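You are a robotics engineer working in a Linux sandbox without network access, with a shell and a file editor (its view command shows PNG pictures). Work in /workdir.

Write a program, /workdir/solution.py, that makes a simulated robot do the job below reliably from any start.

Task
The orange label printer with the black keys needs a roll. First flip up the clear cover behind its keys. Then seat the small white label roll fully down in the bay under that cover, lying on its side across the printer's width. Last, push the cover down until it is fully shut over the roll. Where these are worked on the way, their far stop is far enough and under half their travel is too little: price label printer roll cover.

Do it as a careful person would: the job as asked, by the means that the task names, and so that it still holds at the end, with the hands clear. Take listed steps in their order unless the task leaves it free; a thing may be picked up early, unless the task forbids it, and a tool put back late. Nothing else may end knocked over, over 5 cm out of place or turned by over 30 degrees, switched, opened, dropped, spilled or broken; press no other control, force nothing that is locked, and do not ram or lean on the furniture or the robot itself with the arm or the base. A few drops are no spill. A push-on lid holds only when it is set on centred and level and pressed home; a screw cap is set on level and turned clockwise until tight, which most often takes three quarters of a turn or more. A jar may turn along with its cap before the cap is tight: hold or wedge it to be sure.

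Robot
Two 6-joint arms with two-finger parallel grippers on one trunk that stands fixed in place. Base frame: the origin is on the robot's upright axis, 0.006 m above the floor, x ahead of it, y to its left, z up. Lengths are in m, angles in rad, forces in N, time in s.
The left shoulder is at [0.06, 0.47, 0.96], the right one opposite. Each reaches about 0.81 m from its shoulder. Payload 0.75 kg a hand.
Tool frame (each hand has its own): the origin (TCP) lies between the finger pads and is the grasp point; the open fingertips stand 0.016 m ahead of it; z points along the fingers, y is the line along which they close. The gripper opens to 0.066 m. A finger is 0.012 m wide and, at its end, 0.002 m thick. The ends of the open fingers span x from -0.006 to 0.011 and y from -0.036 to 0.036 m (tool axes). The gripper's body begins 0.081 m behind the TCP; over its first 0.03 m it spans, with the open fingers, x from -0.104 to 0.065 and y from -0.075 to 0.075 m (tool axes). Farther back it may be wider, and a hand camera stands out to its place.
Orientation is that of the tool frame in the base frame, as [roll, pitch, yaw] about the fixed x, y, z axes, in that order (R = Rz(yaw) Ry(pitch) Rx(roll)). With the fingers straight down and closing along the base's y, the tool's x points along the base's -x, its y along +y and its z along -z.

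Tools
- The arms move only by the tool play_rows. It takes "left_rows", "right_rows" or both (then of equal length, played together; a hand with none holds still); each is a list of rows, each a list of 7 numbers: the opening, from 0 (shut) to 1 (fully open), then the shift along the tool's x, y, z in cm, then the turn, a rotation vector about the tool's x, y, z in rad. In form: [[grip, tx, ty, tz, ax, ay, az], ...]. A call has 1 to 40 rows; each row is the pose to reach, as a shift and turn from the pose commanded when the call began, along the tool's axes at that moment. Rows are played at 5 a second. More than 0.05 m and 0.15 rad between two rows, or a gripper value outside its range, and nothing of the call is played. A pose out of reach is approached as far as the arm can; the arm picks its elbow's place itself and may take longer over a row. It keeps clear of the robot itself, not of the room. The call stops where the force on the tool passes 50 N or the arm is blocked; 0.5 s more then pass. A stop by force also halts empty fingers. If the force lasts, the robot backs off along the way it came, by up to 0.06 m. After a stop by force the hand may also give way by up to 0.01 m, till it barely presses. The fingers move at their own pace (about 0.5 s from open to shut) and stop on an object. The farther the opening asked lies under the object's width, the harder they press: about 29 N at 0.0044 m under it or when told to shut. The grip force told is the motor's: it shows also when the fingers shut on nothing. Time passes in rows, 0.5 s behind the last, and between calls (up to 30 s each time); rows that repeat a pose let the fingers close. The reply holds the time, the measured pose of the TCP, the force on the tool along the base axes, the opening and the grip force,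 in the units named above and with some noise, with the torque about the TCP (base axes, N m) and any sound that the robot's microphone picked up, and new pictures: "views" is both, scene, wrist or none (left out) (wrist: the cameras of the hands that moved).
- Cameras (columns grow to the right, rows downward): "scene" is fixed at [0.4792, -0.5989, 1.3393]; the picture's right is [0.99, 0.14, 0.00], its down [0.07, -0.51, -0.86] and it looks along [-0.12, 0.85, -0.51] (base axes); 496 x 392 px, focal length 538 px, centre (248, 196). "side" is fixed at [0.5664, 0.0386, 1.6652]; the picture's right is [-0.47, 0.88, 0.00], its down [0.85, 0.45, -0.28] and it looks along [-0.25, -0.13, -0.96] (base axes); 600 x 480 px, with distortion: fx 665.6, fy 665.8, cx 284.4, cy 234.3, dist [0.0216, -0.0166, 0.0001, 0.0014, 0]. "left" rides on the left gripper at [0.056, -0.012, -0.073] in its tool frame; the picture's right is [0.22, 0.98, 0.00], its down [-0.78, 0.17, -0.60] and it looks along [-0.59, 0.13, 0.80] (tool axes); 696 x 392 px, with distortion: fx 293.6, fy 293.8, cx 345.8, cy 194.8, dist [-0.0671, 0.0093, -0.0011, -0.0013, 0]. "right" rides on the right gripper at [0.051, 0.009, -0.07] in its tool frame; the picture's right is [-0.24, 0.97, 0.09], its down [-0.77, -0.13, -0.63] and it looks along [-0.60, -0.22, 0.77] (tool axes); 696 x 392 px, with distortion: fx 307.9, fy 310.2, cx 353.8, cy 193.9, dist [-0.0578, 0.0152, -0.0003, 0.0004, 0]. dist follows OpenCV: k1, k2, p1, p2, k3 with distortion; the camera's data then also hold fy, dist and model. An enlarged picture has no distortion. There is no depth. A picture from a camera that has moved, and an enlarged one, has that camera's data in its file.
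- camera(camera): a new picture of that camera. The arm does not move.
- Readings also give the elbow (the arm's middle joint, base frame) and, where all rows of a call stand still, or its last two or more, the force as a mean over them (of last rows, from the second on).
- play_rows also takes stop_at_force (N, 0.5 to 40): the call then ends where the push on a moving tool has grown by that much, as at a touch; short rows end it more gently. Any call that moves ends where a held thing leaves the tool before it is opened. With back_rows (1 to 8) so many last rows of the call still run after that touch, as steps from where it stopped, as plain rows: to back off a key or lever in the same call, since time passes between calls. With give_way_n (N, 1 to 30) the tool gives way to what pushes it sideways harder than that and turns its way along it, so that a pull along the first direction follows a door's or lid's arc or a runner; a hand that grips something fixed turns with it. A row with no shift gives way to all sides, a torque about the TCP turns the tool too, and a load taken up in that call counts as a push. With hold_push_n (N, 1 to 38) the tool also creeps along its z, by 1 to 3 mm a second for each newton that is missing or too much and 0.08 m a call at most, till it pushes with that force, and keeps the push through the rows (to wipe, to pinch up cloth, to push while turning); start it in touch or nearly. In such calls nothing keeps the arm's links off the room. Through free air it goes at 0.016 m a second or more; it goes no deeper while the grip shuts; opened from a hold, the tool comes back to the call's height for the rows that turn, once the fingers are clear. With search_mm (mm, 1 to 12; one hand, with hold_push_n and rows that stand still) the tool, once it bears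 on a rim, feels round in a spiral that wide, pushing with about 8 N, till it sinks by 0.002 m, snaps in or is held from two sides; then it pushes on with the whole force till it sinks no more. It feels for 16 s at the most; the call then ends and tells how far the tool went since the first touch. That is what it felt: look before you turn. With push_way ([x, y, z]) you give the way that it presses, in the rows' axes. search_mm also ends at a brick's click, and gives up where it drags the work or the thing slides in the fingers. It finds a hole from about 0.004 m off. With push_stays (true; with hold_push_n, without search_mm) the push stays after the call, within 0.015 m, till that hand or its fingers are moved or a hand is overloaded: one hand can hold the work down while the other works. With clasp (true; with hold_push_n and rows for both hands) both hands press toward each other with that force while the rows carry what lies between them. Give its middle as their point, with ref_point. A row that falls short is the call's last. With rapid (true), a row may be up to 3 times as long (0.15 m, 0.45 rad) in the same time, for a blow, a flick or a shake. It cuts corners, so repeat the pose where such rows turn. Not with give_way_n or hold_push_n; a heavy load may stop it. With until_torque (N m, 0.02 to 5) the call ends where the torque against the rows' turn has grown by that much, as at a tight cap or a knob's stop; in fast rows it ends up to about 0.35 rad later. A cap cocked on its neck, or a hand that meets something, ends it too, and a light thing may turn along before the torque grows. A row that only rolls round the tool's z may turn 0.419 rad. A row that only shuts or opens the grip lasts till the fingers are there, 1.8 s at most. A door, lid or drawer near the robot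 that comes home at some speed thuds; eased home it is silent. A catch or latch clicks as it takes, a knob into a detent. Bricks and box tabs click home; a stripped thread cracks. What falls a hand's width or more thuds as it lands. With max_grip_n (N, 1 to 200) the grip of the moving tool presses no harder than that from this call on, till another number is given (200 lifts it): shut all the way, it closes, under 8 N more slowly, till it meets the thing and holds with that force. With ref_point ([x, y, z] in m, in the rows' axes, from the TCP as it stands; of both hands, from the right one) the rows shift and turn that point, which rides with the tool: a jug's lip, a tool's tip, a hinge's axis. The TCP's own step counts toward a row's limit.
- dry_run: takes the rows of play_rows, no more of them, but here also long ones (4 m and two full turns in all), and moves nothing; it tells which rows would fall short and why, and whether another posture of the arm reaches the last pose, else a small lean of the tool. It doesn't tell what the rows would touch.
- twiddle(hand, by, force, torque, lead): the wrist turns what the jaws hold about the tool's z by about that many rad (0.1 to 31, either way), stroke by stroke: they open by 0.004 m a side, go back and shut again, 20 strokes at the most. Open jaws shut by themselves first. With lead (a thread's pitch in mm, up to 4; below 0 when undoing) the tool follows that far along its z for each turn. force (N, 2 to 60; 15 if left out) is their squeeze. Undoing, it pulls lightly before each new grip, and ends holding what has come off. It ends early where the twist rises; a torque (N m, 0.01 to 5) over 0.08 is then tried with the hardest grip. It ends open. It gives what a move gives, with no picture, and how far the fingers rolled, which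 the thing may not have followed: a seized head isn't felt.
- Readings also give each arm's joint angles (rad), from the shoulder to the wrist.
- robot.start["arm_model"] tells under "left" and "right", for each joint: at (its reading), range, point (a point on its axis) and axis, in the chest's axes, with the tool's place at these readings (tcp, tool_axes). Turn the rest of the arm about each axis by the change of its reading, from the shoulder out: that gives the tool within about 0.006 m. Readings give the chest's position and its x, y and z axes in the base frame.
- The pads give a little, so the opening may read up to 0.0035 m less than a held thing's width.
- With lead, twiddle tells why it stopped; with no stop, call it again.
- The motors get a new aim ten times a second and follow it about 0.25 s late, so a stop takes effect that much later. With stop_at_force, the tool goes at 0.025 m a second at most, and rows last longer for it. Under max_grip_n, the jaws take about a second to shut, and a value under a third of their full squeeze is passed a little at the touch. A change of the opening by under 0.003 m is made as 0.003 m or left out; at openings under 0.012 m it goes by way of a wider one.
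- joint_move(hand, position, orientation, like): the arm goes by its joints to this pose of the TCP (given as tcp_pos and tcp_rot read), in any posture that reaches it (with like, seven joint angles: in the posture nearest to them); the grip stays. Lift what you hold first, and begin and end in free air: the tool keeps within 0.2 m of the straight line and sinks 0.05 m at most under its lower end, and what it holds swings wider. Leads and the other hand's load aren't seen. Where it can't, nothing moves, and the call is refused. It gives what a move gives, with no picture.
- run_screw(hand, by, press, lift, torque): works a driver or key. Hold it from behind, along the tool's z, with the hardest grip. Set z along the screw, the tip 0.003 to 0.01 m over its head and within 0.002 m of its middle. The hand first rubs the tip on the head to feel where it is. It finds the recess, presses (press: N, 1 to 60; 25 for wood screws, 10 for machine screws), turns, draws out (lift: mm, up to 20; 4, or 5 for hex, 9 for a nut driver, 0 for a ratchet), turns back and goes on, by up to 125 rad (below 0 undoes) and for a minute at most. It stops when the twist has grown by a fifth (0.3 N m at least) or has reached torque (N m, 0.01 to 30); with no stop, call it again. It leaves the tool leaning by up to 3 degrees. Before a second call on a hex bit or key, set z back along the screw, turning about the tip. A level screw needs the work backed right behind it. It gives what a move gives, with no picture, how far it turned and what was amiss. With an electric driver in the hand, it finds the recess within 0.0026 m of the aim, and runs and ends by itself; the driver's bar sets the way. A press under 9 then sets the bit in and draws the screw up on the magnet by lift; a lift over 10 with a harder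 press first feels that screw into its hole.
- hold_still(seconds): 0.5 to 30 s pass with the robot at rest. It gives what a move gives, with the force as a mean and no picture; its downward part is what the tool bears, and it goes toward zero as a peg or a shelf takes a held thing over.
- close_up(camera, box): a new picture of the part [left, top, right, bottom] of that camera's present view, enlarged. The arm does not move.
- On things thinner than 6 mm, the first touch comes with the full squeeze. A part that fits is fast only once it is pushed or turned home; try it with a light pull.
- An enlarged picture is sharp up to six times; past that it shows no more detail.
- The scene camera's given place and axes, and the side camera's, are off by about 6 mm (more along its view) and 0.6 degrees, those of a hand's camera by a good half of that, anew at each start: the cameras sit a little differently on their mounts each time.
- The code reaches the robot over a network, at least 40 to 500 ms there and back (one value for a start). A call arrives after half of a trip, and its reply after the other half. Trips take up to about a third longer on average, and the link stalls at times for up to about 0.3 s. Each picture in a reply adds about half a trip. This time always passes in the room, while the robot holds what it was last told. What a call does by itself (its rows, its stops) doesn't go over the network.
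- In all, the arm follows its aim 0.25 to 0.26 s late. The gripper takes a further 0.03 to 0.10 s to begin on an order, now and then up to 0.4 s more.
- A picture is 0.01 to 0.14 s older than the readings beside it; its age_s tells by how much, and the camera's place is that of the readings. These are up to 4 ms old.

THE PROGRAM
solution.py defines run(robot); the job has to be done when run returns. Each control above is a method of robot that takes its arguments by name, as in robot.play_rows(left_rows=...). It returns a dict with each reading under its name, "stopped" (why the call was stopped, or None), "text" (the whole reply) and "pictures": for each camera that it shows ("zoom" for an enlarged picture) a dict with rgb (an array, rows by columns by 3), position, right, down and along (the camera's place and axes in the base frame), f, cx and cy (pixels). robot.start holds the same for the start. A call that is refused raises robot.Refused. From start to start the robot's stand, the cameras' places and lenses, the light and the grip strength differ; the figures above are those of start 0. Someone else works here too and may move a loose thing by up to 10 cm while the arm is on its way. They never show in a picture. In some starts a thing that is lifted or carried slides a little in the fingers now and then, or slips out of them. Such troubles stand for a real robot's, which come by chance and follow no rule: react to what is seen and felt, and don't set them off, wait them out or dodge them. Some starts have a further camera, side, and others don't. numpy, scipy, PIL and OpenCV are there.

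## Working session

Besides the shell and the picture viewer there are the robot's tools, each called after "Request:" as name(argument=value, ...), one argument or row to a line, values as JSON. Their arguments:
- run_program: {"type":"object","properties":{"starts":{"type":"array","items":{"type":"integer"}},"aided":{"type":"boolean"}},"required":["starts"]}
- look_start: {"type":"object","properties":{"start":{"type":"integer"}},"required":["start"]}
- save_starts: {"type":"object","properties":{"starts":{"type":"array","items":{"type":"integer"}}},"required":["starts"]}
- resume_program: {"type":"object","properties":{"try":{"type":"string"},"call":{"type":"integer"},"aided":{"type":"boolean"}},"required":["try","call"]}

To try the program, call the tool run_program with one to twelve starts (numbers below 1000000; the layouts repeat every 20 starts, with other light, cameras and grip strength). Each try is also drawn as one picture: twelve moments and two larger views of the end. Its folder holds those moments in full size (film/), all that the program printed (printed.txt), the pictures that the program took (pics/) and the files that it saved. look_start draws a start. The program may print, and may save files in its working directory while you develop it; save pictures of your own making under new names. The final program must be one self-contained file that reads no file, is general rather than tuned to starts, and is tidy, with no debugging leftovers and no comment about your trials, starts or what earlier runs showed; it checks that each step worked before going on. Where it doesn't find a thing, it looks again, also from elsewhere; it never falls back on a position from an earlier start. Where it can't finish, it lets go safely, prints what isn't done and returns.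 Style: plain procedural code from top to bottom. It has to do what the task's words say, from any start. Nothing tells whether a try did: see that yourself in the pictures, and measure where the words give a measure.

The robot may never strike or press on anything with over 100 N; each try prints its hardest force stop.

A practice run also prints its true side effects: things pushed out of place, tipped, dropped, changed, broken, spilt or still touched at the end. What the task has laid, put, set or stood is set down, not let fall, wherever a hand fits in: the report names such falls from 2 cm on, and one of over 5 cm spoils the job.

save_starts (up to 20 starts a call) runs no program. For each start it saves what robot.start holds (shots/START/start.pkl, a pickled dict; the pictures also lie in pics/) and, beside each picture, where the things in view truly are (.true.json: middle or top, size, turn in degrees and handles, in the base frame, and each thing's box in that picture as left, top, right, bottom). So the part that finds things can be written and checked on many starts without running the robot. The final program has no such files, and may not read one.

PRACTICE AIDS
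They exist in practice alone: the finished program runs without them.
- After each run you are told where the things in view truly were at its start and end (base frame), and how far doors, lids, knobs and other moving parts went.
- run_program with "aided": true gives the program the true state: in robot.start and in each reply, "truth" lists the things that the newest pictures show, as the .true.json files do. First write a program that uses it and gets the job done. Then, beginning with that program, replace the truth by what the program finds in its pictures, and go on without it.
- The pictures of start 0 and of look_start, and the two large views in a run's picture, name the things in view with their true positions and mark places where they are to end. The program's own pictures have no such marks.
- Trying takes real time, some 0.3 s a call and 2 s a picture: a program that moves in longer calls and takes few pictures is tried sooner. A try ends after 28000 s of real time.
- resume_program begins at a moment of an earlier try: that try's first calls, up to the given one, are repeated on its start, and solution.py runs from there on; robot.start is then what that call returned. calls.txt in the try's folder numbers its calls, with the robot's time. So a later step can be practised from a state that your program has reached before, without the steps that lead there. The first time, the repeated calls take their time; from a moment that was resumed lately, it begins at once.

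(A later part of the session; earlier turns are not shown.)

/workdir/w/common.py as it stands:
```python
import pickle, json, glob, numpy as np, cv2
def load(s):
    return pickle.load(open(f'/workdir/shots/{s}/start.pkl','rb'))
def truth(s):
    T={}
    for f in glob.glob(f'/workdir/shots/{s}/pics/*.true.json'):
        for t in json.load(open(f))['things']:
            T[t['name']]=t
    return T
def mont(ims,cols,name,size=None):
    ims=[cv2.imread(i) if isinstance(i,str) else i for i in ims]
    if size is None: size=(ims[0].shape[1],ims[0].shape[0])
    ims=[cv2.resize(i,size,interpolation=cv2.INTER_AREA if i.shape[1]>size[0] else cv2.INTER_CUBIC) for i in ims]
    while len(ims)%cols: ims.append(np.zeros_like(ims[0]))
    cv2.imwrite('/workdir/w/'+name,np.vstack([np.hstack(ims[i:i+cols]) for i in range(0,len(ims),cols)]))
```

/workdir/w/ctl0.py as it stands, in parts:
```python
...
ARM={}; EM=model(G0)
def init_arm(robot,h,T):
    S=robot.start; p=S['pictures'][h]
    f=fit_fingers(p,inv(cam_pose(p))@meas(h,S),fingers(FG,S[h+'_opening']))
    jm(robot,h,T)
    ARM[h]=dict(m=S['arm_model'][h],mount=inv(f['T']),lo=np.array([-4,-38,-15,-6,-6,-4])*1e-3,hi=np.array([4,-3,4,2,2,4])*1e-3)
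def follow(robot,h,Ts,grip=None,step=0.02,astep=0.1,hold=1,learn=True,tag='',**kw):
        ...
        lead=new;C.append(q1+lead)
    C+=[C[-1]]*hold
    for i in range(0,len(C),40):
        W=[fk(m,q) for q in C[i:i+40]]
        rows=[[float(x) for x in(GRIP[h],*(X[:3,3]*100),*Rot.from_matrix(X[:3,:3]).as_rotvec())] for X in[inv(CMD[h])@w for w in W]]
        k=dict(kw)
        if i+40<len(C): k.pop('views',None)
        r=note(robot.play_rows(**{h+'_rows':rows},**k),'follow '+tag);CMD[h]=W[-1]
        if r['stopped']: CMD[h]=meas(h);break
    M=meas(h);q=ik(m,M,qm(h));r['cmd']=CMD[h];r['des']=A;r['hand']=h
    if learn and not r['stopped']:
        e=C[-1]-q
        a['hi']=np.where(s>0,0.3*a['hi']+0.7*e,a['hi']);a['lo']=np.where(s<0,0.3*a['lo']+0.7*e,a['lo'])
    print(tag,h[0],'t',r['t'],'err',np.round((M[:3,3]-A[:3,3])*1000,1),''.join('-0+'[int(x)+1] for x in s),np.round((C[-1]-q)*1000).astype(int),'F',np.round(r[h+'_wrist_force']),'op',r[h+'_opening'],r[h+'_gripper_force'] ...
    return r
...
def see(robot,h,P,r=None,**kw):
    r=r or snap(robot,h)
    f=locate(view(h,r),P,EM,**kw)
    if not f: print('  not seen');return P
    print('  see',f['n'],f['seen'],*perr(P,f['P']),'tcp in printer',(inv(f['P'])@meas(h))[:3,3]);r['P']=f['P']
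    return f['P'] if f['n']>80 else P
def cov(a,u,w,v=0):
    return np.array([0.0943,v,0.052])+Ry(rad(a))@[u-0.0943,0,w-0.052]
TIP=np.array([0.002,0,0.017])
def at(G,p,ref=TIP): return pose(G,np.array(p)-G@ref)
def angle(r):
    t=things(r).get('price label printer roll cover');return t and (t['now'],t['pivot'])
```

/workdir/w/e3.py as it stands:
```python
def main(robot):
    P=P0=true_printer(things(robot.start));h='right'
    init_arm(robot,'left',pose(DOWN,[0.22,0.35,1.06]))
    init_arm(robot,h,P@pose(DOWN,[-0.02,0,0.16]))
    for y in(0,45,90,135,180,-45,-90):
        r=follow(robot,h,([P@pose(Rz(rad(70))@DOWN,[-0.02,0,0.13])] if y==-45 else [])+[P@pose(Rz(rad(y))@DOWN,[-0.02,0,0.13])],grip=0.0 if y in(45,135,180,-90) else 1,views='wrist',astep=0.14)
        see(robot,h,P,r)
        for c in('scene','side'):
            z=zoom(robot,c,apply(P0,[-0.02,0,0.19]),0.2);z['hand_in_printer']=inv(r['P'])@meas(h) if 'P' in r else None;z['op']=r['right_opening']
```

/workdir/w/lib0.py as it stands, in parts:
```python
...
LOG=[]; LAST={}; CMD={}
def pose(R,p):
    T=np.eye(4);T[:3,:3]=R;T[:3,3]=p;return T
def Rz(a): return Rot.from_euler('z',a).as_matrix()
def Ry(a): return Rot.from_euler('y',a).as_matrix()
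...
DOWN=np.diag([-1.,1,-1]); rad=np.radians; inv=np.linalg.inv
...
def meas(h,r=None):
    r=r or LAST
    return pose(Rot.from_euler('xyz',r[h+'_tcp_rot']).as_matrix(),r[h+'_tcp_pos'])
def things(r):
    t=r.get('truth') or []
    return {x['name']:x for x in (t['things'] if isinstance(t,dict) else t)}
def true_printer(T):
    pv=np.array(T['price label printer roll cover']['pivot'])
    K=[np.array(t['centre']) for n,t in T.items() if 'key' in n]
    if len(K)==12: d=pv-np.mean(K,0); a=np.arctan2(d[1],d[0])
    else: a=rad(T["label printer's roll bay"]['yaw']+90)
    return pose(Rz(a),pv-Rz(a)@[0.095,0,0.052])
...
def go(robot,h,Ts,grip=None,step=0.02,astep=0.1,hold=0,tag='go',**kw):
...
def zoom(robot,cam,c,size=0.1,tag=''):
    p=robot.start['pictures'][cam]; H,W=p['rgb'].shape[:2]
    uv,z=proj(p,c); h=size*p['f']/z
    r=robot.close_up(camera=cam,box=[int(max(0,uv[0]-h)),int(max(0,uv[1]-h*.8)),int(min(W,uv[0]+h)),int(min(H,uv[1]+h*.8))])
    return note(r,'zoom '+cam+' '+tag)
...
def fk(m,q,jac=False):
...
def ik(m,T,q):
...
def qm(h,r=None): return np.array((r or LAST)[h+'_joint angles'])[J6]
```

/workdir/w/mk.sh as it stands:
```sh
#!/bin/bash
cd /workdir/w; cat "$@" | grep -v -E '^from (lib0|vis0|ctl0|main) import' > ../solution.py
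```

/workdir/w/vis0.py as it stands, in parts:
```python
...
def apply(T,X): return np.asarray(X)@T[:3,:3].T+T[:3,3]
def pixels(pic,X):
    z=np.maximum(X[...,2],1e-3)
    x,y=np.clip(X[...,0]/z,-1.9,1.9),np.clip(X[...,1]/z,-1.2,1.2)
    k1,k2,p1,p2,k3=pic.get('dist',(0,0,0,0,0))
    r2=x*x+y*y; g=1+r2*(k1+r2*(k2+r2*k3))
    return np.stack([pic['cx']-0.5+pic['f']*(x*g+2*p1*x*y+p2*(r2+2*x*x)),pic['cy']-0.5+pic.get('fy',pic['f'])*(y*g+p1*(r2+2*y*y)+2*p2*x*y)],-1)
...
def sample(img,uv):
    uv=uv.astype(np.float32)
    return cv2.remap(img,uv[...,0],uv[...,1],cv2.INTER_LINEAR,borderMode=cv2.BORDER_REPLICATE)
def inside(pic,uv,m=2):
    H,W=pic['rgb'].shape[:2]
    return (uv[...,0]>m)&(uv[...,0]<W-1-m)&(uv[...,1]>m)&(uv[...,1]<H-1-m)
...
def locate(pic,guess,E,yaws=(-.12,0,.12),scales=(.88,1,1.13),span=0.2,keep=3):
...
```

Request:
run_program(
  starts=[12],
  aided=true,
)

```text
start 12: the program ran to its end; ended at 27 s after 23 calls; force stops 0; side effects: none; picture: runs/006_start12/film.png
truly, at the start (base frame, m): price label printer roll cover middle [0.48, -0.079, 0.879], turned to -0.0 degrees (shut 0.0, open 90.0); label roll middle [0.479, 0.063, 0.818], turned -96.0 degrees; label printer's roll bay top [0.484, -0.08, 0.855], turned -96.0 degrees; price label printer seven key middle [0.37, -0.034, 0.837], slid to -0.0 (shut 0.0, open 0.002); price label printer four key middle [0.39, -0.036, 0.842], slid to -0.0 (shut 0.0, open 0.002); price label printer three key middle [0.403, -0.105, 0.847], slid to -0.0 (shut 0.0, open 0.002); price label printer clear key middle [0.351, -0.031, 0.832], slid to -0.0 (shut 0.0, open 0.002); price label printer one key middle [0.41, -0.038, 0.847], slid to -0.0 (shut 0.0, open 0.002);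 price label printer six key middle [0.383, -0.103, 0.842], slid to -0.0 (shut 0.0, open 0.002); price label printer nine key middle [0.363, -0.101, 0.837], slid to -0.0 (shut 0.0, open 0.002); price label printer print key middle [0.343, -0.099, 0.832], slid to -0.0 (shut 0.0, open 0.002); price label printer eight key middle [0.367, -0.067, 0.837], slid to -0.0 (shut 0.0, open 0.002); price label printer five key middle [0.387, -0.069, 0.842], slid to -0.0 (shut 0.0, open 0.002); price label printer zero key middle [0.347, -0.065, 0.832], slid to -0.0 (shut 0.0, open 0.002); price label printer two key middle [0.407, -0.072, 0.847], slid to -0.0 (shut 0.0, open 0.002); left practice nail middle [0.546, -0.206, 0.821], turned -92.0 degrees
truly, at the end (base frame, m): price label printer roll cover middle [0.48, -0.079, 0.879], turned to -0.0 degrees (shut 0.0, open 90.0); label roll middle [0.479, 0.063, 0.818], turned -96.0 degrees; label printer's roll bay top [0.484, -0.08, 0.855], turned -96.0 degrees; price label printer two key middle [0.407, -0.072, 0.847], slid to -0.0 (shut 0.0, open 0.002); price label printer one key middle [0.41, -0.038, 0.847], slid to -0.0 (shut 0.0, open 0.002); price label printer three key middle [0.403, -0.105, 0.847], slid to -0.0 (shut 0.0, open 0.002); price label printer five key middle [0.387, -0.069, 0.842], slid to -0.0 (shut 0.0, open 0.002); price label printer four key middle [0.39, -0.036, 0.842], slid to -0.0 (shut 0.0, open 0.002); price label printer six key middle [0.383, -0.103, 0.842], slid to -0.0 (shut 0.0, open 0.002); price label printer eight key middle [0.367, -0.067, 0.837], slid to -0.0 (shut 0.0, open 0.002); price label printer middle [0.43, -0.074, 0.833], turned -96.0 degrees; price label printer seven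 key middle [0.37, -0.034, 0.837], slid to -0.0 (shut 0.0, open 0.002); price label printer nine key middle [0.363, -0.101, 0.837], slid to -0.0 (shut 0.0, open 0.002); price label printer zero key middle [0.347, -0.065, 0.832], slid to -0.0 (shut 0.0, open 0.002); price label printer clear key middle [0.351, -0.031, 0.832], slid to -0.0 (shut 0.0, open 0.002); price label printer print key middle [0.343, -0.099, 0.832], slid to -0.0 (shut 0.0, open 0.002)
truly, parts that move: price label printer roll cover turns from 0 (shut) to 90 (open) degrees: -0 at the start, -0 to -0 on the way, -0 at the end; price label printer seven key slides from 0 (shut) to 2 (open) mm: -0 at the start, -0 to -0 on the way, -0 at the end; price label printer four key slides from 0 (shut) to 2 (open) mm: -0 at the start, -0 to -0 on the way, -0 at the end; price label printer three key slides from 0 (shut) to 2 (open) mm: -0 at the start, -0 to -0 on the way, -0 at the end; price label printer clear key slides from 0 (shut) to 2 (open) mm: -0 at the start, -0 to -0 on the way, -0 at the end; price label printer one key slides from 0 (shut) to 2 (open) mm: -0 at the start, -0 to -0 on the way, -0 at the end; price label printer six key slides from 0 (shut) to 2 (open) mm: -0 at the start, -0 to -0 on the way, -0 at the end; price label printer nine key slides from 0 (shut) to 2 (open) mm: -0 at the start, -0 to -0 on the way, -0 at the end
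 r t 5.1 err [-0.4  0.4 -1.3] ++++-+ [ 3 -6  5  1 -6  9] F [3. 2. 6.] op 0.066 0.0 
  see 252 259 [-1.8 -1.1 -0.5] [ 0.2  0.7 -2. ] tcp in printer [-0.0203  0.0014  0.129 ]
 r t 7.9 err [ 0.6 -0.3 -4. ] 0-0-0- [  2 -43   1   0   0  -3] F [16. 18.  2.] op 0.0 18.4 
  see 225 266 [-1.5  0.  -0.5] [ 0.6  0.6 -2. ] tcp in printer [-0.0192  0.0004  0.1263]
 r t 10.8 err [ 1.3 -0.4 -0.9] ---++- [ -1 -46 -10  -1  -1  -2] F [ 4.  5. -5.] op 0.0657 0.3 
  see 280 305 [-2.5  0.5 -0.4] [ 0.7  0.7 -2. ] tcp in printer [-0.0178  0.0002  0.1293]
 r t 13.7 err [-0.3  0.3 -3.9] +-+--- [  1 -49  -2   2   2  -5] F [16. 18. -1.] op 0.0 20.4 
  see 256 335 [-3.4  0.2 -0.5] [ 0.6  0.8 -2.1] tcp in printer [-0.0187  0.0008  0.1264]
 r t 16.3 err [-0.1  0.8 -0.3] ---++- [ -4 -50  -8   2  -1  -4] F [ 1.  3. -6.] op 0.0 20.3 
  see 239 334 [-4.4 -0.6 -0.6] [ 0.5  1.2 -2.1] tcp in printer [-0.0185  0.002   0.13  ]
 r t 23.4 err [ 0.3 -1.5  0. ] --++-+ [  0 -45  -7  -1   2   7] F [ 5.  6. -4.] op 0.0657 0.1 
  see 285 297 [-2.3 -2.3 -0.4] [ 0.   1.  -2.1] tcp in printer [-0.0195  0.0003  0.1301]
 r t 26.2 err [-0.1  0.  -1.8] ++--++ [  2  -6 -12   0   3   2] F [-17. -19.  -3.] op 0.0 21.0 
  see 295 334 [-3.3 -2.2 -0.5] [ 0.1  0.9 -2. ] tcp in printer [-0.019   0.0018  0.1284]
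```

```bash
cd /workdir/w && cat > t5.py <<'E'
from ctl0 import *
from common import *
L=pickle.load(open('../runs/006_start12/log.pkl','rb'));P0=true_printer(truth(12))
CO={c:locate(L[0][1]['pictures'][c],P0,EM)['T'] for c in('scene','side')}
xs=np.arange(-.13,.0801,.002);ys=np.arange(-.09,.0901,.002);zs=np.arange(-.18,.0261,.002)
V=np.stack(np.meshgrid(xs,ys,zs,indexing='ij'),-1);out=[]
for op in(0,1):
  occ=np.ones(V.shape[:3],bool)
  for t,r in L:
    if t.startswith('zoom'):
        p=r['pictures']['zoom'];T=CO[t.split()[1]]@r['hand_in_printer'];im=cv2.GaussianBlur(p['rgb'],(0,0),.8).astype(int)
        m=((im.max(2)-im.min(2)<35)&(im.max(2)<135)).astype(np.float32)
        uv=pixels(p,apply(T,V)).reshape(len(xs),-1,2);k=((sample(m,uv)>.2)|~inside(p,uv)).reshape(occ.shape)
        occ&=k|((V[...,2]>-.09)&((r['op']>.03)!=op))
  np.save(f'occ{op}.npy',V[occ]);row=[]
  for ax,(a,b) in((1,(xs,zs)),(0,(ys,zs))):
    im=cv2.resize(255-np.minimum(occ.sum(ax).T*10+60*occ.any(ax).T,255).astype(np.uint8),None,fx=4,fy=4,interpolation=0);im=cv2.cvtColor(im,8)
    for i,v in enumerate(a):
        if round(v*1000)%20==0: cv2.line(im,(i*4+2,0),(i*4+2,999),(255,180,120));cv2.putText(im,str(round(v*1000)),(i*4-8,12),0,.35,(0,0,255))
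    for i,v in enumerate(b):
        if round(v*1000)%20==0: cv2.line(im,(0,i*4+2),(999,i*4+2),(255,180,120));cv2.putText(im,str(round(v*1000)),(0,i*4),0,.35,(0,0,255))
    row.append(im)
  out+=row
cv2.imwrite('a.png',np.hstack(out))
E
python3 t5.py
```

```text
(no output)
```

View /workdir/w/a.png

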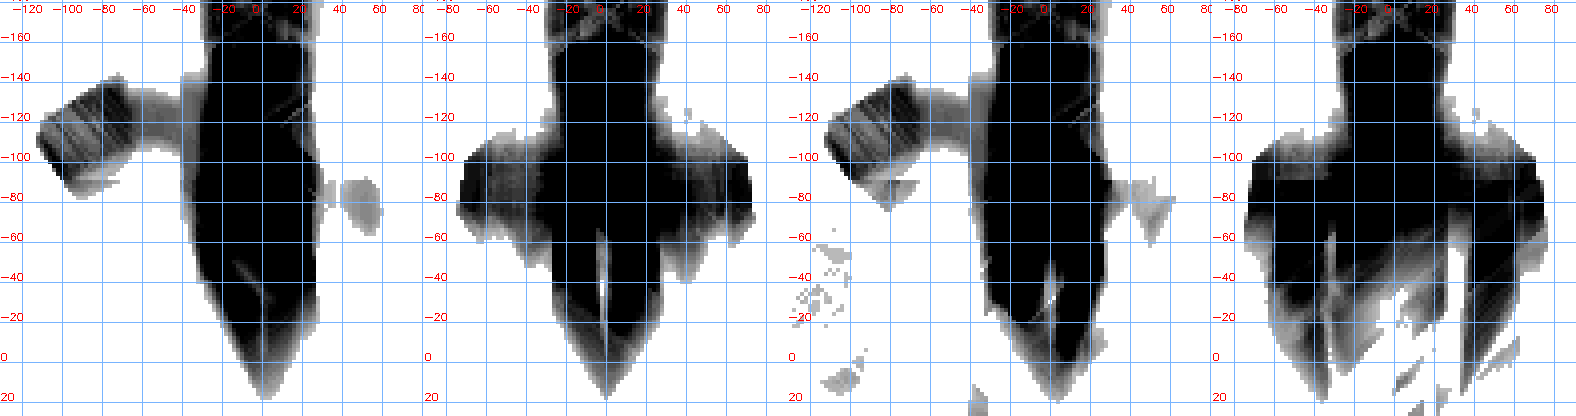

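```bash
cd /workdir/w && cat > coll.py <<'E'
from ctl0 import *
from scipy.spatial import cKDTree
def box(x,y,z,s=0.005):
    g=[np.linspace(a,b,max(2,int(abs(b-a)/s)+2)) for a,b in(x,y,z)];V=np.stack(np.meshgrid(*g,indexing='ij'),-1)
    m=np.ones(V.shape[:3],bool);m[1:-1,1:-1,1:-1]=False;return V[m]
def hand(op,side):
    o=[box((-.036,.028),(-.075,.075),(-.105,-.081)),box((-.032,.028),(-.03,.03),(-.23,-.1)),box((-.113,-.06),(-.024,.024),(-.143,-.105)),box((-.102,-.06),(-.024,.024),(-.105,-.088)),box((-.06,-.03),(-.012,.012),(-.135,-.105)),box((.03,.067),(side*.002,side*.028),(-.09,-.067))]
    for z in np.arange(.0175,-.081,-.003):
        t=min(1,(.0175-z)/.0575)
        for s in(-1,1): o.append(box((-.0024-.026*t,.0064+.021*t),(s*op/2,s*(op/2+.002+.026*t)),(z,z),.003))
    return np.vstack(o)
def top(X):
    u,v=X[:,0],np.abs(X[:,1]);h=np.minimum(.05,.0467+.235*u)+0.003*((u<-.015)&(v<.047))
    return np.where((np.abs(u)<.095)&(v<.06),h,0)
def cover_pts(a):
    X=np.vstack([box((.024,.094),(-.05,.05),(.079,.082),.003),box((.024,.027),(-.05,.05),(.051,.082),.003)]+[box((.024,.094),(s*.047,s*.05),(.051,.082),.003) for s in(-1,1)]+[box((.013,.024),(-.015,.015),(.077,.082),.003)])
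    return (X-[.0943,0,.052])@Ry(rad(a)).T+[.0943,0,.052]
def ori(az,p,roll=0): return Rz(rad(az))@Ry(rad(-p))@DOWN@Rz(rad(roll))
E
cat > t6.py <<'E'
from coll import *
HL=hand(0,-1);back=HL[:,2]<-.005
keys=cKDTree(np.vstack([box((u-.0075,u+.0075),(-.047,.047),(.0467+.235*u,.0505+.235*u),.003) for u in(-.023,-.043,-.063,-.083)]));roll=cKDTree(box((.01,.06),(.128,.155),(0,.027)));cv=cKDTree(cover_pts(0))
for raz in(0,12):
  R=lambda a,op:apply(at(ori(raz,40+a/6),cov(a,.0185,.0795),[0,0,.0147]),hand(op,1))
  t20=cKDTree(np.vstack([R(0,.048),R(10,.03),R(20,.03)]));t90=cKDTree(np.vstack([R(a,.03) for a in range(30,91,10)]))
  out=[]
  for v in(.02,.03):
   for az in(-60,-70,-80,-90):
    for p in(50,55,60,65):
     for ro in(-90,-60,-30,0,30,60,90):
        X=apply(at(ori(az,p,ro),[0.002,v,.049]),HL)
        out.append((v,az,p,ro,*[round(1000*x) for x in(t20.query(X)[0].min(),t90.query(X)[0].min(),keys.query(X)[0].min(),cv.query(X)[0].min(),roll.query(X)[0].min(),(X[:,2]-top(X))[back].min(),X[:,2].min())]))
  print('right az',raz,': v az p roll | d20 d90 keys cover roll top table')
  for k in(4,5):
    for o in sorted(out,key=lambda o:-min(o[4],o[k],o[6]*1.5,o[7]*2,o[8],o[10]*.8))[:6]: print(o)
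    print()
E
python3 t6.py
```

```text
right az 0 : v az p roll | d20 d90 keys cover roll top table
(0.03, -80, 65, 60, 8, 10, 7, 8, 6, -4, 20)
(0.03, -90, 60, 60, 8, 1, 10, 3, 15, -3, 30)
(0.03, -90, 65, 0, 6, 6, 8, 5, 10, -3, 26)
(0.03, -90, 65, 60, 11, 10, 9, 3, 6, -5, 20)
(0.03, -80, 65, -30, 5, 12, 7, 7, 9, -4, 34)
(0.03, -90, 60, -90, 5, 3, 8, 2, 6, 0, 33)

(0.03, -80, 65, 60, 8, 10, 7, 8, 6, -4, 20)
(0.03, -90, 65, 0, 6, 6, 8, 5, 10, -3, 26)
(0.03, -90, 65, 60, 11, 10, 9, 3, 6, -5, 20)
(0.03, -80, 65, -30, 5, 12, 7, 7, 9, -4, 34)
(0.03, -90, 65, -30, 11, 7, 8, 2, 9, -5, 34)
(0.03, -80, 65, 90, 5, 6, 3, 11, 3, -2, 22)

right az 12 : v az p roll | d20 d90 keys cover roll top table
(0.03, -80, 60, 60, 12, 19, 9, 7, 15, -2, 30)
(0.03, -80, 60, -60, 13, 17, 8, 8, 10, 1, 30)
(0.03, -90, 65, 0, 16, 21, 8, 5, 10, -3, 26)
(0.03, -80, 60, -30, 9, 17, 8, 6, 19, -2, 43)
(0.03, -80, 65, -30, 14, 27, 7, 7, 9, -4, 34)
(0.03, -70, 65, -30, 10, 17, 5, 11, 9, -3, 34)

(0.03, -80, 60, 60, 12, 19, 9, 7, 15, -2, 30)
(0.03, -80, 60, -60, 13, 17, 8, 8, 10, 1, 30)
(0.03, -90, 65, 0, 16, 21, 8, 5, 10, -3, 26)
(0.03, -80, 60, -30, 9, 17, 8, 6, 19, -2, 43)
(0.03, -80, 65, -30, 14, 27, 7, 7, 9, -4, 34)
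(0.03, -70, 65, -30, 10, 17, 5, 11, 9, -3, 34)
```

```bash
cd /workdir/w && python3 -c "
from lib0 import *
for f in('004_start0','006_start12','005_start12'):
  L=pickle.load(open(f'../runs/{f}/log.pkl','rb'));M=L[0][1]['arm_model'];A=[];b=[];A2=[]
  for t,r in L:
    if 'cmd' in r:
        h=min(M,key=lambda k:np.linalg.norm(meas(k,r)[:3,3]-r['cmd'][:3,3]))
        if h!='right':continue
        q=ik(M[h],meas(h,r),qm(h,r));e=ik(M[h],r['cmd'],q)-q;T,J=fk(M[h],q,True);K=inv(J).T
        A.append(np.c_[-K*e,K[:,1:3]][:3]);b.append(r[h+'_wrist_force'])
        K=np.linalg.pinv(J[:3]).T;A2.append(np.c_[-K*e,K[:,1:3]])
  for A in(A,A2):
    A=np.vstack(A);B=np.hstack(b);x=np.linalg.lstsq(A,B,rcond=None)[0];print(f,x.round(1),np.std(A@x-B).round(2))
"
cat > e4.py <<'E'
KP=np.array([80,80,80,10,10,10.])
def press(robot,h,F,tag='press',n=5):
    a=ARM[h];q=ik(a['m'],meas(h),qm(h));T,J=fk(a['m'],q,True);F=np.array(F,float)
    d=J.T@np.r_[F,np.cross(T[:3,:3]@TIP,F)]/KP
    return go(robot,h,fk(a['m'],q+d+(a['lo']+a['hi'])/2),step=0.015,hold=2,tag=tag)
def main(robot):
    P=P0=PL=true_printer(things(robot.start));h='right'
    ori=lambda az,p,roll=0:Rz(rad(az))@Ry(rad(-p))@DOWN@Rz(rad(roll))
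    init_arm(robot,'left',pose(DOWN,[0.28,0.28,1.06]))
    init_arm(robot,h,P@pose(Ry(rad(-25))@DOWN,[-0.10,-0.04,0.18]))
    G=lambda p:ori(12,p)
    P=see(robot,h,P)
    GL=ori(-80,58,-25)
    for v,w in((.16,.14),(.09,.09),(.05,.065)):
        PL=see(robot,'left',PL,follow(robot,'left',PL@at(GL,[0,v,w]),grip=0,views='wrist'))
    PL=see(robot,'left',PL,follow(robot,'left',PL@at(GL,[0.002,.03,.05]),views='wrist',step=.008))
    follow(robot,'left',PL@at(GL,[0.002,.03,.044]),learn=False)
    for u,w in((-.06,.11),(-.05,.13),(-0.005,0.09)):
        P=see(robot,h,P,follow(robot,h,P@at(G(40),[u,0,w]),grip=0.72,views='wrist'))
    P=see(robot,h,P,follow(robot,h,P@at(G(40),[0.0175,0,0.0765]),step=0.006,views='wrist'))
    press(robot,'left',[0,0,-15]);see(robot,'left',PL)
    zoom(robot,'scene',apply(P0,[0.04,0,0.09]),0.15)
    r=go(robot,h,CMD[h],grip=0,hold=4,views='wrist');P=see(robot,h,P,r)
    ref=apply(inv(inv(P)@meas(h)),cov(0,0.0185,0.0795));print('tab in tool',ref)
    arc=lambda a:P@at(G(40+a/6),cov(a,0.0185,0.0795),ref)
    for a in(4,8,12,16,20,25,30,40,50,60,70,80,90):
        r=follow(robot,h,[arc(a)],learn=False,tag=f'open{a}',views='scene',step=.006);print('   true',angle(r))
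        if angle(r) and a-angle(r)[0]>28: break
    go(robot,h,CMD[h],grip=0.72,hold=2)
    r=follow(robot,h,arc(a)@pose(np.eye(3),[-0.02,0,-0.06]),views='scene');print('   true',angle(r))
    follow(robot,'left',PL@at(GL,[0,.06,.08]))
    robot.hold_still(seconds=5)
    r=zoom(robot,'scene',apply(P0,[0.08,0,0.11]),0.1);print('   true',angle(r))
E
./mk.sh lib0.py vis0.py ctl0.py e4.py
```

```text
004_start0 [141.4 124.2 164.6 312.3 -35.5 -43.4  -2.1   0. ] 2.56
004_start0 [   35.1   137.9   369.3  -314.7   157.1 81149.     -2.1    -0.9] 3.08
006_start12 [   67.3   139.2   272.6 56877.   -183.8    -3.     -3.     -1. ] 1.93
006_start12 [    122.2     193.9    1115.6    -196.2     564.1 -392015.6      -5.1      -8.1] 4.87
005_start12 [ 248.6  109.4  166.7 -155.2 -111.4   -4.2   -3.3   -1.4] 3.52
005_start12 [    104.      125.3     501.      -61.4     579.1 -221330.1      -0.7      -2.5] 3.49
```

Request:
run_program(
  starts=[15],
  aided=true,
)

```text
start 15: the program crashed; ended at 51 s after 26 calls; force stops 1, the hardest at 70 N; side effects: none; picture: runs/007_start15/film.png
truly, at the start (base frame, m): price label printer roll cover middle [0.438, -0.051, 0.868], turned to -0.0 degrees (shut 0.0, open 90.0); label roll middle [0.428, 0.091, 0.807], turned -92.0 degrees; label printer's roll bay top [0.442, -0.051, 0.844], turned -92.0 degrees; price label printer three key middle [0.363, -0.082, 0.835], slid to -0.0 (shut 0.0, open 0.002); price label printer six key middle [0.343, -0.081, 0.831], slid to -0.0 (shut 0.0, open 0.002); price label printer nine key middle [0.323, -0.08, 0.826], slid to -0.0 (shut 0.0, open 0.002); price label printer two key middle [0.364, -0.048, 0.835], slid to -0.0 (shut 0.0, open 0.002); price label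 printer print key middle [0.303, -0.079, 0.821], slid to -0.0 (shut 0.0, open 0.002); price label printer five key middle [0.344, -0.047, 0.831], slid to -0.0 (shut 0.0, open 0.002); price label printer eight key middle [0.324, -0.046, 0.826], slid to -0.0 (shut 0.0, open 0.002); price label printer middle [0.387, -0.049, 0.821], turned -92.0 degrees; price label printer zero key middle [0.304, -0.045, 0.821], slid to -0.0 (shut 0.0, open 0.002); price label printer one key middle [0.366, -0.014, 0.835], slid to -0.0 (shut 0.0, open 0.002); price label printer four key middle [0.346, -0.013, 0.831], slid to -0.0 (shut 0.0, open 0.002); price label printer seven key middle [0.326, -0.012, 0.826], slid to -0.0 (shut 0.0, open 0.002); red practice nail middle [0.497, -0.325, 0.81], turned -123.0 degrees
truly, at the end (base frame, m): price label printer roll cover middle [0.458, -0.061, 0.868], turned to -0.0 degrees (shut 0.0, open 90.0); label roll middle [0.428, 0.091, 0.807], turned -92.0 degrees; label printer's roll bay top [0.462, -0.061, 0.844], turned -92.0 degrees; price label printer one key middle [0.385, -0.025, 0.835], slid to -0.0 (shut 0.0, open 0.002); price label printer four key middle [0.365, -0.024, 0.831], slid to -0.0 (shut 0.0, open 0.002); price label printer two key middle [0.384, -0.059, 0.835], slid to -0.0 (shut 0.0, open 0.002); price label printer seven key middle [0.345, -0.023, 0.826], slid to -0.0 (shut 0.0, open 0.002); price label printer five key middle [0.364, -0.058, 0.831], slid to -0.0 (shut 0.0, open 0.002); price label printer middle [0.407, -0.059, 0.821], turned -92.0 degrees; price label printer eight key middle [0.344, -0.057, 0.826], slid to -0.0 (shut 0.0, open 0.002); price label printer clear key middle [0.325, -0.023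, 0.821], slid to -0.0 (shut 0.0, open 0.002); price label printer three key middle [0.383, -0.093, 0.835], slid to -0.0 (shut 0.0, open 0.002); price label printer zero key middle [0.324, -0.057, 0.821], slid to -0.0 (shut 0.0, open 0.002); price label printer six key middle [0.363, -0.092, 0.831], slid to -0.0 (shut 0.0, open 0.002); price label printer nine key middle [0.343, -0.091, 0.826], slid to -0.0 (shut 0.0, open 0.002); price label printer print key middle [0.323, -0.091, 0.821], slid to -0.0 (shut 0.0, open 0.002)
truly, parts that move: price label printer roll cover turns from 0 (shut) to 90 (open) degrees: -0 at the start, -0 to 0.2 on the way, -0 at the end; price label printer three key slides from 0 (shut) to 2 (open) mm: -0 at the start, -0 to -0 on the way, -0 at the end; price label printer six key slides from 0 (shut) to 2 (open) mm: -0 at the start, -0 to -0 on the way, -0 at the end; price label printer nine key slides from 0 (shut) to 2 (open) mm: -0 at the start, -0 to -0 on the way, -0 at the end; price label printer two key slides from 0 (shut) to 2 (open) mm: -0 at the start, -0 to -0 on the way, -0 at the end; price label printer print key slides from 0 (shut) to 2 (open) mm: -0 at the start, -0 to -0 on the way, -0 at the end; price label printer five key slides from 0 (shut) to 2 (open) mm: -0 at the start, -0 to -0 on the way, -0 at the end; price label printer eight key slides from 0 (shut) to 2 (open) mm: -0 at the start, -0 to -0 on the way, -0 at the end
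ol [-0.0056 -0.0002  0.0167]
open4 r t 32.4 err [-3.9 -2.3 -4.8] 0+-++- [-11   3 -41  -2  14 -44] F [ -8. -15.  -5.] op 0.0296 33.0  stops so far: 1, the hardest at 70 N
   true (0.0, [0.481, -0.057, 0.847])
open8 r t 34.3 err [-4.6 -3.8 -7.6] ----+- [-12 -42 -39 -12   5 -26] F [ -3.  -5. -16.] op 0.0299 32.9  stops so far: 1, the hardest at 70 N
   true (0.1, [0.483, -0.058, 0.85])
open12 r t 36.5 err [ -5.8  -4.1 -11. ] ----+- [-12 -47 -38 -22   2 -12] F [ -1.   1. -17.] op 0.0299 32.9  stops so far: 1, the hardest at 70 N
   true (0.1, [0.485, -0.059, 0.853])
open16 r t 38.8 err [ -5.8  -4.7 -13.8] ----++ [-12 -52 -41 -18   5 -13] F [  1.   2. -18.] op 0.0299 32.7  stops so far: 1, the hardest at 70 N
   true (0.1, [0.489, -0.06, 0.856])
open20 r t 41.2 err [ -6.8  -4.3 -15.2] ----+- [-14 -56 -36 -27  -3  -9] F [ -5.  -8. -19.] op 0.0296 32.9  stops so far: 1, the hardest at 70 N
   true (0.1, [0.492, -0.06, 0.861])
open25 r t 43.5 err [ -9.7  -3.2 -18.3] -----+ [-18 -59 -38 -33  -4   2] F [ -2.  -3. -21.] op 0.0296 33.3  stops so far: 1, the hardest at 70 N
   true (0.1, [0.494, -0.059, 0.864])
open30 r t 46.0 err [-12.7  -2.5 -21.3] -----+ [-22 -59 -44 -38   1   3] F [ -6.  -3. -22.] op 0.0296 34.0  stops so far: 1, the hardest at 70 N
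   true (0.2, [0.496, -0.058, 0.865])
go r t 47.8 err mm [ -9.2  -2.5 -24. ] deg [-2.   1.8  0.1] F [-1.7, -2.9, -8.7] op 0.0476 0.1  ['stops so far: 1, the hardest at 70 N']
 r t 50.0 err [-6.   1.7  2.7] +--++- [ -8 -27 -34   2   7 -24] F [  1.  -0. -10.] op 0.0476 0.1  stops so far: 1, the hardest at 70 N
   true (-0.0, [0.502, -0.062, 0.846])
Traceback (most recent call last):
  File "solution.py", line 63, in run
    try: main(robot)
         ~~~~^^^^^^^
  File "solution.py", line 327, in main
    follow(robot,'left',PL@at(GL,[0,.06,.08]))
    ~~~~~~^^^^^^^^^^^^^^^^^^^^^^^^^^^^^^^^^^^^
  File "solution.py", line 273, in follow
    r=note(robot.play_rows(**{h+'_rows':rows},**k),'follow '+tag);CMD[h]=W[-1]
           ~~~~~~~~~~~~~~~^^^^^^^^^^^^^^^^^^^^^^^^
Refused: row 1 steps farther than a row can; nothing moved
```

```bash
cd /workdir && head -24 runs/007_start15/printed.txt | cut -c1-420; cat runs/007_start15/calls.txt | head -16 | tr '\n' ';'
```

```text
  see 276 289 [ 1.7 -2.3 -1.4] [ 1.5  0.6 -3.8] tcp in printer [-0.1007 -0.0408  0.1804]
 l t 8.7 err [ 0.6  1.  -0.2] -+-++- [ -3  -1 -18  -1   6   4] F [-11.   4.   3.] op 0.0 26.2 
  see 255 288 [  2.4 -11.9  23.8] [-3.8  1.1 -2.6] tcp in printer [-0.014   0.1772  0.1384]
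 l t 11.1 err [ 0.9 -0.3 -0.1] ++-+-- [  3  -2 -12  11   0  -5] F [-9.  8.  3.] op 0.0 25.2 
  see 234 267 [ 6.8  3.3 -2.5] [-0.2 -0.1  0.3] tcp in printer [-0.0066  0.0995  0.1034]
 l t 13.1 err [ 1.  -1.5 -1.5] ++-+-- [ 2 -9 -7  5  1 -4] F [-10.  10.   4.] op 0.0 25.5 
  see 213 287 [ 3.3  1.8 -2.3] [-0.1 -0.2  0.2] tcp in printer [-0.0032  0.0601  0.0763]
 l t 15.1 err [ 0.3 -0.2  0.7] ++-+-- [  4  -8  -3  20  -5 -17] F [-9. 10.  5.] op 0.0 25.6 
  see 182 295 [ 1.   1.2 -1.1] [-0.1 -0.  -0.2] tcp in printer [-0.0002  0.0419  0.0623]
 l t 16.7 err [ 0.2 -2.7  8.3] -++++- [ -5   3   7   9   0 -16] F [-2.  0. 10.] op 0.0 25.5 
 r t 18.7 err [-0.6  1.6 -0.8] +++--+ [  2  -8  11 -10  -9   7] F [0. 3. 6.] op 0.0481 0.1 
  see 193 238 [-0.6  2.1 -0.6] [0.7 0.3 0.3] tcp in printer [-0.0699 -0.0007  0.1237]
 r t 20.7 err [ 0.7 -0.8 -2. ] ---++- [ -3 -42 -15   3   1  -3] F [ -2.  -1. -10.] op 0.0481 0.0 
  see 138 162 [-0.2  1.2  0.2] [ 0.  -0.   0.1] tcp in printer [-0.0581 -0.0038  0.1423]
 r t 22.9 err [-0.7  0.3  1.3] -+---+ [ -5  -3 -19  -4  -5  -5] F [ -8. -14.   2.] op 0.0481 0.0 
  see 53 141 [ 6.8 -4.2 -6.9] [-1.9  1.4 -1.3] tcp in printer [-0.0245 -0.0018  0.112 ]
 r t 25.3 err [-3.4  3.4  1.5] -+---- [-12   1 -22   0   2 -17] F [-14. -15.   4.] op 0.0478 0.0 
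  see 67 119 [ 1.   0.2 -0.6] [-1.2  1.4 -1.3] tcp in printer [ 0.0013 -0.0011  0.0928]
press l t 27.9 err mm [  3.7 -43.3  97.2] deg [-11.3  -2.9  -1.3] F [-2.4, -0.3, 0.4] op 0.0 0.1 stopped in row 8 (left hand): the force on the tool passed its limit at 70 N (the readings are from after the stop); the commanded pose is now the measured one ['stops so far: 1, the hardest at 70 N', 'stopped in row 8 (left hand): the force on the tool passed its limit at 70 N (the readings are from after the stop); the 
  see 208 316 [-1.4 -0.5 -2. ] [ 0.2  0.4 -0.2] tcp in printer [-0.0029  0.0406  0.064 ]
go r t 30.8 err mm [-8.3 -3.  -9.4] deg [-0.4  1.  -0.3] F [2.0, 6.2, 3.3] op 0.0296 33.1  ['stops so far: 1, the hardest at 70 N']
  see 87 123 [-0.1  1.5  1.5] [-0.9  0.9 -0.6] tcp in printer [ 0.0037 -0.0033  0.0884]
tab in tool [-0.0056 -0.0002  0.0167]
open4 r t 32.4 err [-3.9 -2.3 -4.8] 0+-++- [-11   3 -41  -2  14 -44] F [ -8. -15.  -5.] op 0.0296 33.0  stops so far: 1, the hardest at 70 N
1 1.8 s joint_move;2 3.4 s joint_move;3 3.6 s camera;4 8.7 s play_rows;5 11.1 s play_rows;6 13.1 s play_rows;7 15.1 s play_rows;8 16.7 s play_rows;9 18.7 s play_rows;10 20.7 s play_rows;11 22.9 s play_rows;12 25.3 s play_rows;13 27.9 s play_rows;14 28.1 s camera;15 28.6 s close_up;16 30.8 s play_rows;
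```

View /workdir/runs/007_start15/film.png

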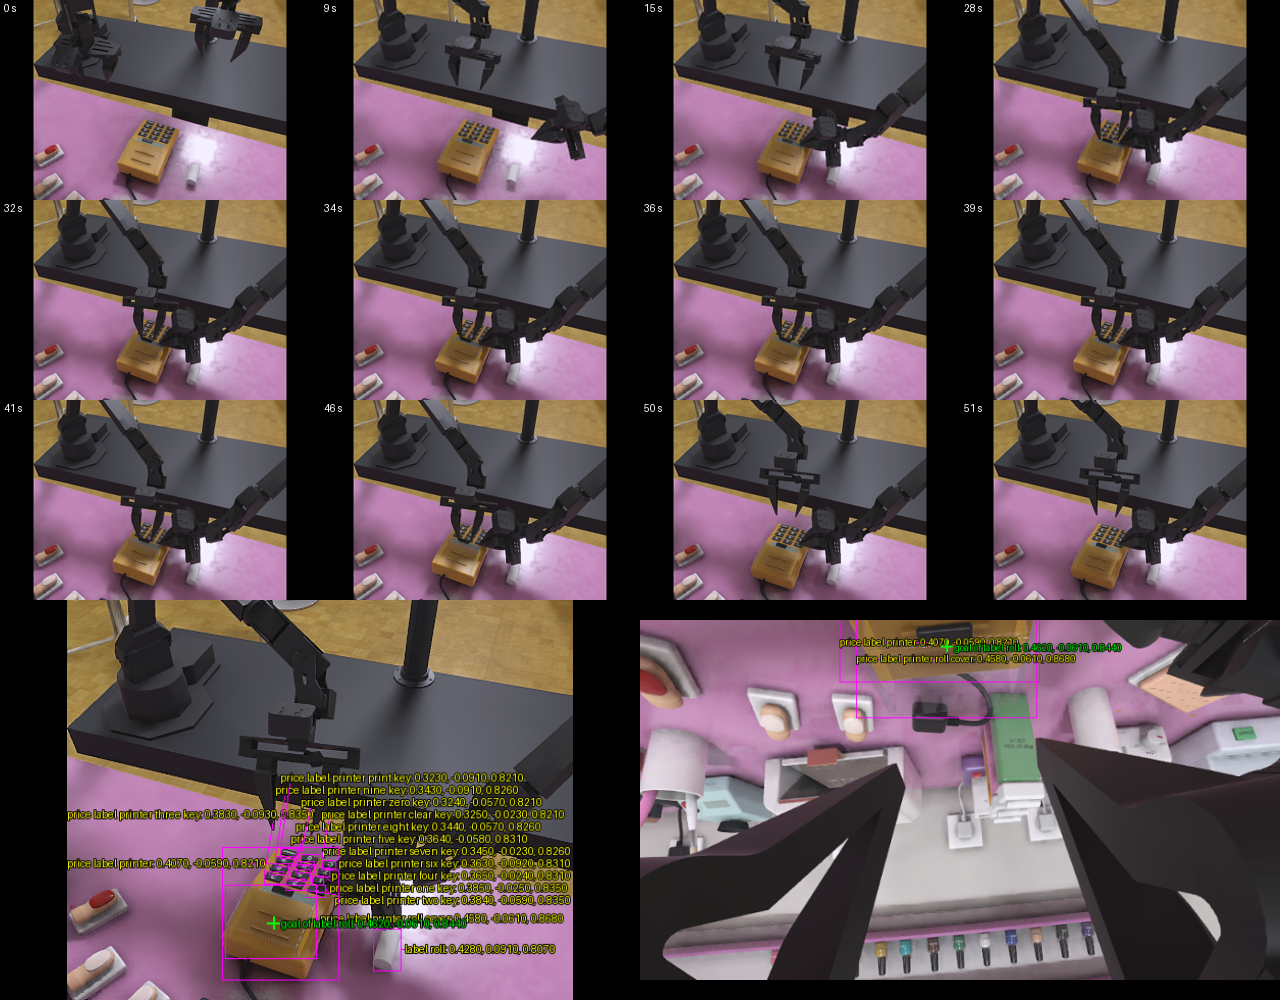

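```bash
cd /workdir/w && sed -i "s/if r\['stopped'\]: CMD\[h\]=meas(h);break/if r['stopped']: CMD.update({k:meas(k) for k in CMD});break/" ctl0.py && cat > e4.py <<'E'
KP=np.array([80,80,80,10,10,10.])*3
def main(robot):
    P=P0=PL=true_printer(things(robot.start));h='right'
    ori=lambda az,p,roll=0:Rz(rad(az))@Ry(rad(-p))@DOWN@Rz(rad(roll))
    init_arm(robot,'left',pose(DOWN,[0.28,0.28,1.06]))
    init_arm(robot,h,P@pose(Ry(rad(-25))@DOWN,[-0.10,-0.04,0.18]))
    G=lambda p:ori(10,p)
    P=see(robot,h,P)
    for u,w in((-.06,.11),(-.05,.13),(-0.005,0.09)):
        P=see(robot,h,P,follow(robot,h,P@at(G(40),[u,0,w]),grip=0.72,views='wrist'))
    follow(robot,h,P@at(G(40),[0.0175,0,0.0765]),step=0.006)
    r=go(robot,h,CMD[h],grip=0,hold=4,views='wrist');P=see(robot,h,P,r)
    GL=ori(-80,56,-20)
    for v,w in((.16,.14),(.09,.09),(.06,.065)):
        PL=see(robot,'left',PL,follow(robot,'left',PL@at(GL,[0,v,w]),grip=0,views='wrist'))
    follow(robot,'left',PL@at(GL,[0.002,.03,.05]),step=.008,learn=False)
    a=ARM['left'];q=ik(a['m'],meas('left'),qm('left'));T,J=fk(a['m'],q,True)
    for f in(3,6,9,12,15,18,21,24):
        F=np.array([0,0,-f]);d=J.T@np.r_[F,np.cross(T[:3,:3]@TIP,F)]/KP
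        r=go(robot,'left',fk(a['m'],q+d+(a['lo']+a['hi'])/2),tag=f'press{f}');print('     ',np.round(d*1000),np.round((ik(a['m'],meas('left'),q)-q)*1000),r['left_wrist_torque'])
        if r['left_wrist_force'][2]>26: break
    see(robot,'left',PL)
    ref=apply(inv(inv(P)@meas(h)),cov(0,0.0185,0.0795));print('tab in tool',ref)
    arc=lambda a:P@at(G(40+a/6),cov(a,0.0185,0.0795),ref)
    for a in(4,8,12,16,20,25,30,40,50,60,70,80,90):
        r=follow(robot,h,[arc(a)],learn=False,tag=f'open{a}',views='scene',step=.006);print('   true',angle(r),r['left_wrist_force'])
        if angle(r) and a-angle(r)[0]>28: break
    go(robot,h,CMD[h],grip=0.6,hold=2)
    r=follow(robot,h,arc(a)@pose(np.eye(3),[-0.02,0,-0.06]),views='scene');print('   true',angle(r))
    go(robot,'left',meas('left'))
    follow(robot,'left',PL@at(GL,[0,.06,.08]))
    robot.hold_still(seconds=5)
    r=zoom(robot,'scene',apply(P0,[0.08,0,0.11]),0.1);print('   true',angle(r))
E
./mk.sh lib0.py vis0.py ctl0.py e4.py; python3 - <<'E'
s=open('/workdir/w/lib0.py').read()
s=s.replace("    try: main(robot)\n    finally: pickle.dump(LOG,open('log.pkl','wb'))","    import contextlib\n    try:\n        with open('out.txt','w') as f, contextlib.redirect_stdout(f): main(robot)\n    finally: pickle.dump(LOG,open('log.pkl','wb'))")
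open('/workdir/w/lib0.py','w').write(s)
E
./mk.sh lib0.py vis0.py ctl0.py e4.py
```

```text
(no output)
```

Request:
run_program(
  starts=[15],
  aided=true,
)

```text
start 15: the program ran to its end; ended at 74 s after 40 calls; force stops 0; side effects: none; picture: runs/008_start15/film.png
truly, at the start (base frame, m): price label printer roll cover middle [0.438, -0.051, 0.868], turned to -0.0 degrees (shut 0.0, open 90.0); label roll middle [0.428, 0.091, 0.807], turned -92.0 degrees; label printer's roll bay top [0.442, -0.051, 0.844], turned -92.0 degrees; price label printer three key middle [0.363, -0.082, 0.835], slid to -0.0 (shut 0.0, open 0.002); price label printer six key middle [0.343, -0.081, 0.831], slid to -0.0 (shut 0.0, open 0.002); price label printer nine key middle [0.323, -0.08, 0.826], slid to -0.0 (shut 0.0, open 0.002); price label printer two key middle [0.364, -0.048, 0.835], slid to -0.0 (shut 0.0, open 0.002); price label printer print key middle [0.303, -0.079, 0.821], slid to -0.0 (shut 0.0, open 0.002); price label printer five key middle [0.344, -0.047, 0.831], slid to -0.0 (shut 0.0, open 0.002); price label printer eight key middle [0.324, -0.046, 0.826], slid to -0.0 (shut 0.0, open 0.002); price label printer middle [0.387, -0.049, 0.821], turned -92.0 degrees; price label printer zero key middle [0.304, -0.045, 0.821], slid to -0.0 (shut 0.0, open 0.002); price label printer one key middle [0.366, -0.014, 0.835], slid to -0.0 (shut 0.0, open 0.002); price label printer four key middle [0.346, -0.013, 0.831], slid to -0.0 (shut 0.0, open 0.002); price label printer seven key middle [0.326, -0.012, 0.826], slid to -0.0 (shut 0.0, open 0.002); red practice nail middle [0.497, -0.325, 0.81], turned -123.0 degrees
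truly, at the end (base frame, m): price label printer roll cover middle [0.487, -0.052, 0.895], turned to 68.5 degrees (shut 0.0, open 90.0); label roll middle [0.428, 0.091, 0.807], turned -92.0 degrees; label printer's roll bay top [0.444, -0.051, 0.844], turned -92.0 degrees; price label printer one key middle [0.367, -0.014, 0.835], slid to -0.0 (shut 0.0, open 0.002); price label printer four key middle [0.347, -0.014, 0.831], slid to -0.0 (shut 0.0, open 0.002); price label printer two key middle [0.366, -0.048, 0.835], slid to -0.0 (shut 0.0, open 0.002); price label printer seven key middle [0.327, -0.013, 0.826], slid to -0.0 (shut 0.0, open 0.002); price label printer middle [0.389, -0.049, 0.821], turned -92.0 degrees; price label printer five key middle [0.346, -0.048, 0.831], slid to -0.0 (shut 0.0, open 0.002); price label printer clear key middle [0.307, -0.013, 0.821], slid to -0.0 (shut 0.0, open 0.002); price label printer eight key middle [0.326, -0.047, 0.826], slid to -0.0 (shut 0.0, open 0.002); price label printer three key middle [0.364, -0.082, 0.835], slid to -0.0 (shut 0.0, open 0.002); price label printer six key middle [0.344, -0.082, 0.831], slid to -0.0 (shut 0.0, open 0.002); price label printer zero key middle [0.306, -0.047, 0.821], slid to -0.0 (shut 0.0, open 0.002); price label printer nine key middle [0.325, -0.081, 0.826], slid to -0.0 (shut 0.0, open 0.002); price label printer print key middle [0.305, -0.08, 0.821], slid to -0.0 (shut 0.0, open 0.002)
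truly, parts that move: price label printer roll cover turns from 0 (shut) to 90 (open) degrees: -0 at the start, -0 to 69.2 on the way, 68.5 at the end; price label printer three key slides from 0 (shut) to 2 (open) mm: -0 at the start, -0 to -0 on the way, -0 at the end; price label printer six key slides from 0 (shut) to 2 (open) mm: -0 at the start, -0 to -0 on the way, -0 at the end; price label printer nine key slides from 0 (shut) to 2 (open) mm: -0 at the start, -0 to -0 on the way, -0 at the end; price label printer two key slides from 0 (shut) to 2 (open) mm: -0 at the start, -0 to -0 on the way, -0 at the end; price label printer print key slides from 0 (shut) to 2 (open) mm: -0 at the start, -0 to -0 on the way, -0 at the end; price label printer five key slides from 0 (shut) to 2 (open) mm: -0 at the start, -0 to -0 on the way, -0 at the end; price label printer eight key slides from 0 (shut) to 2 (open) mm: -0 at the start, -0 to -0 on the way, -0 at the end
```

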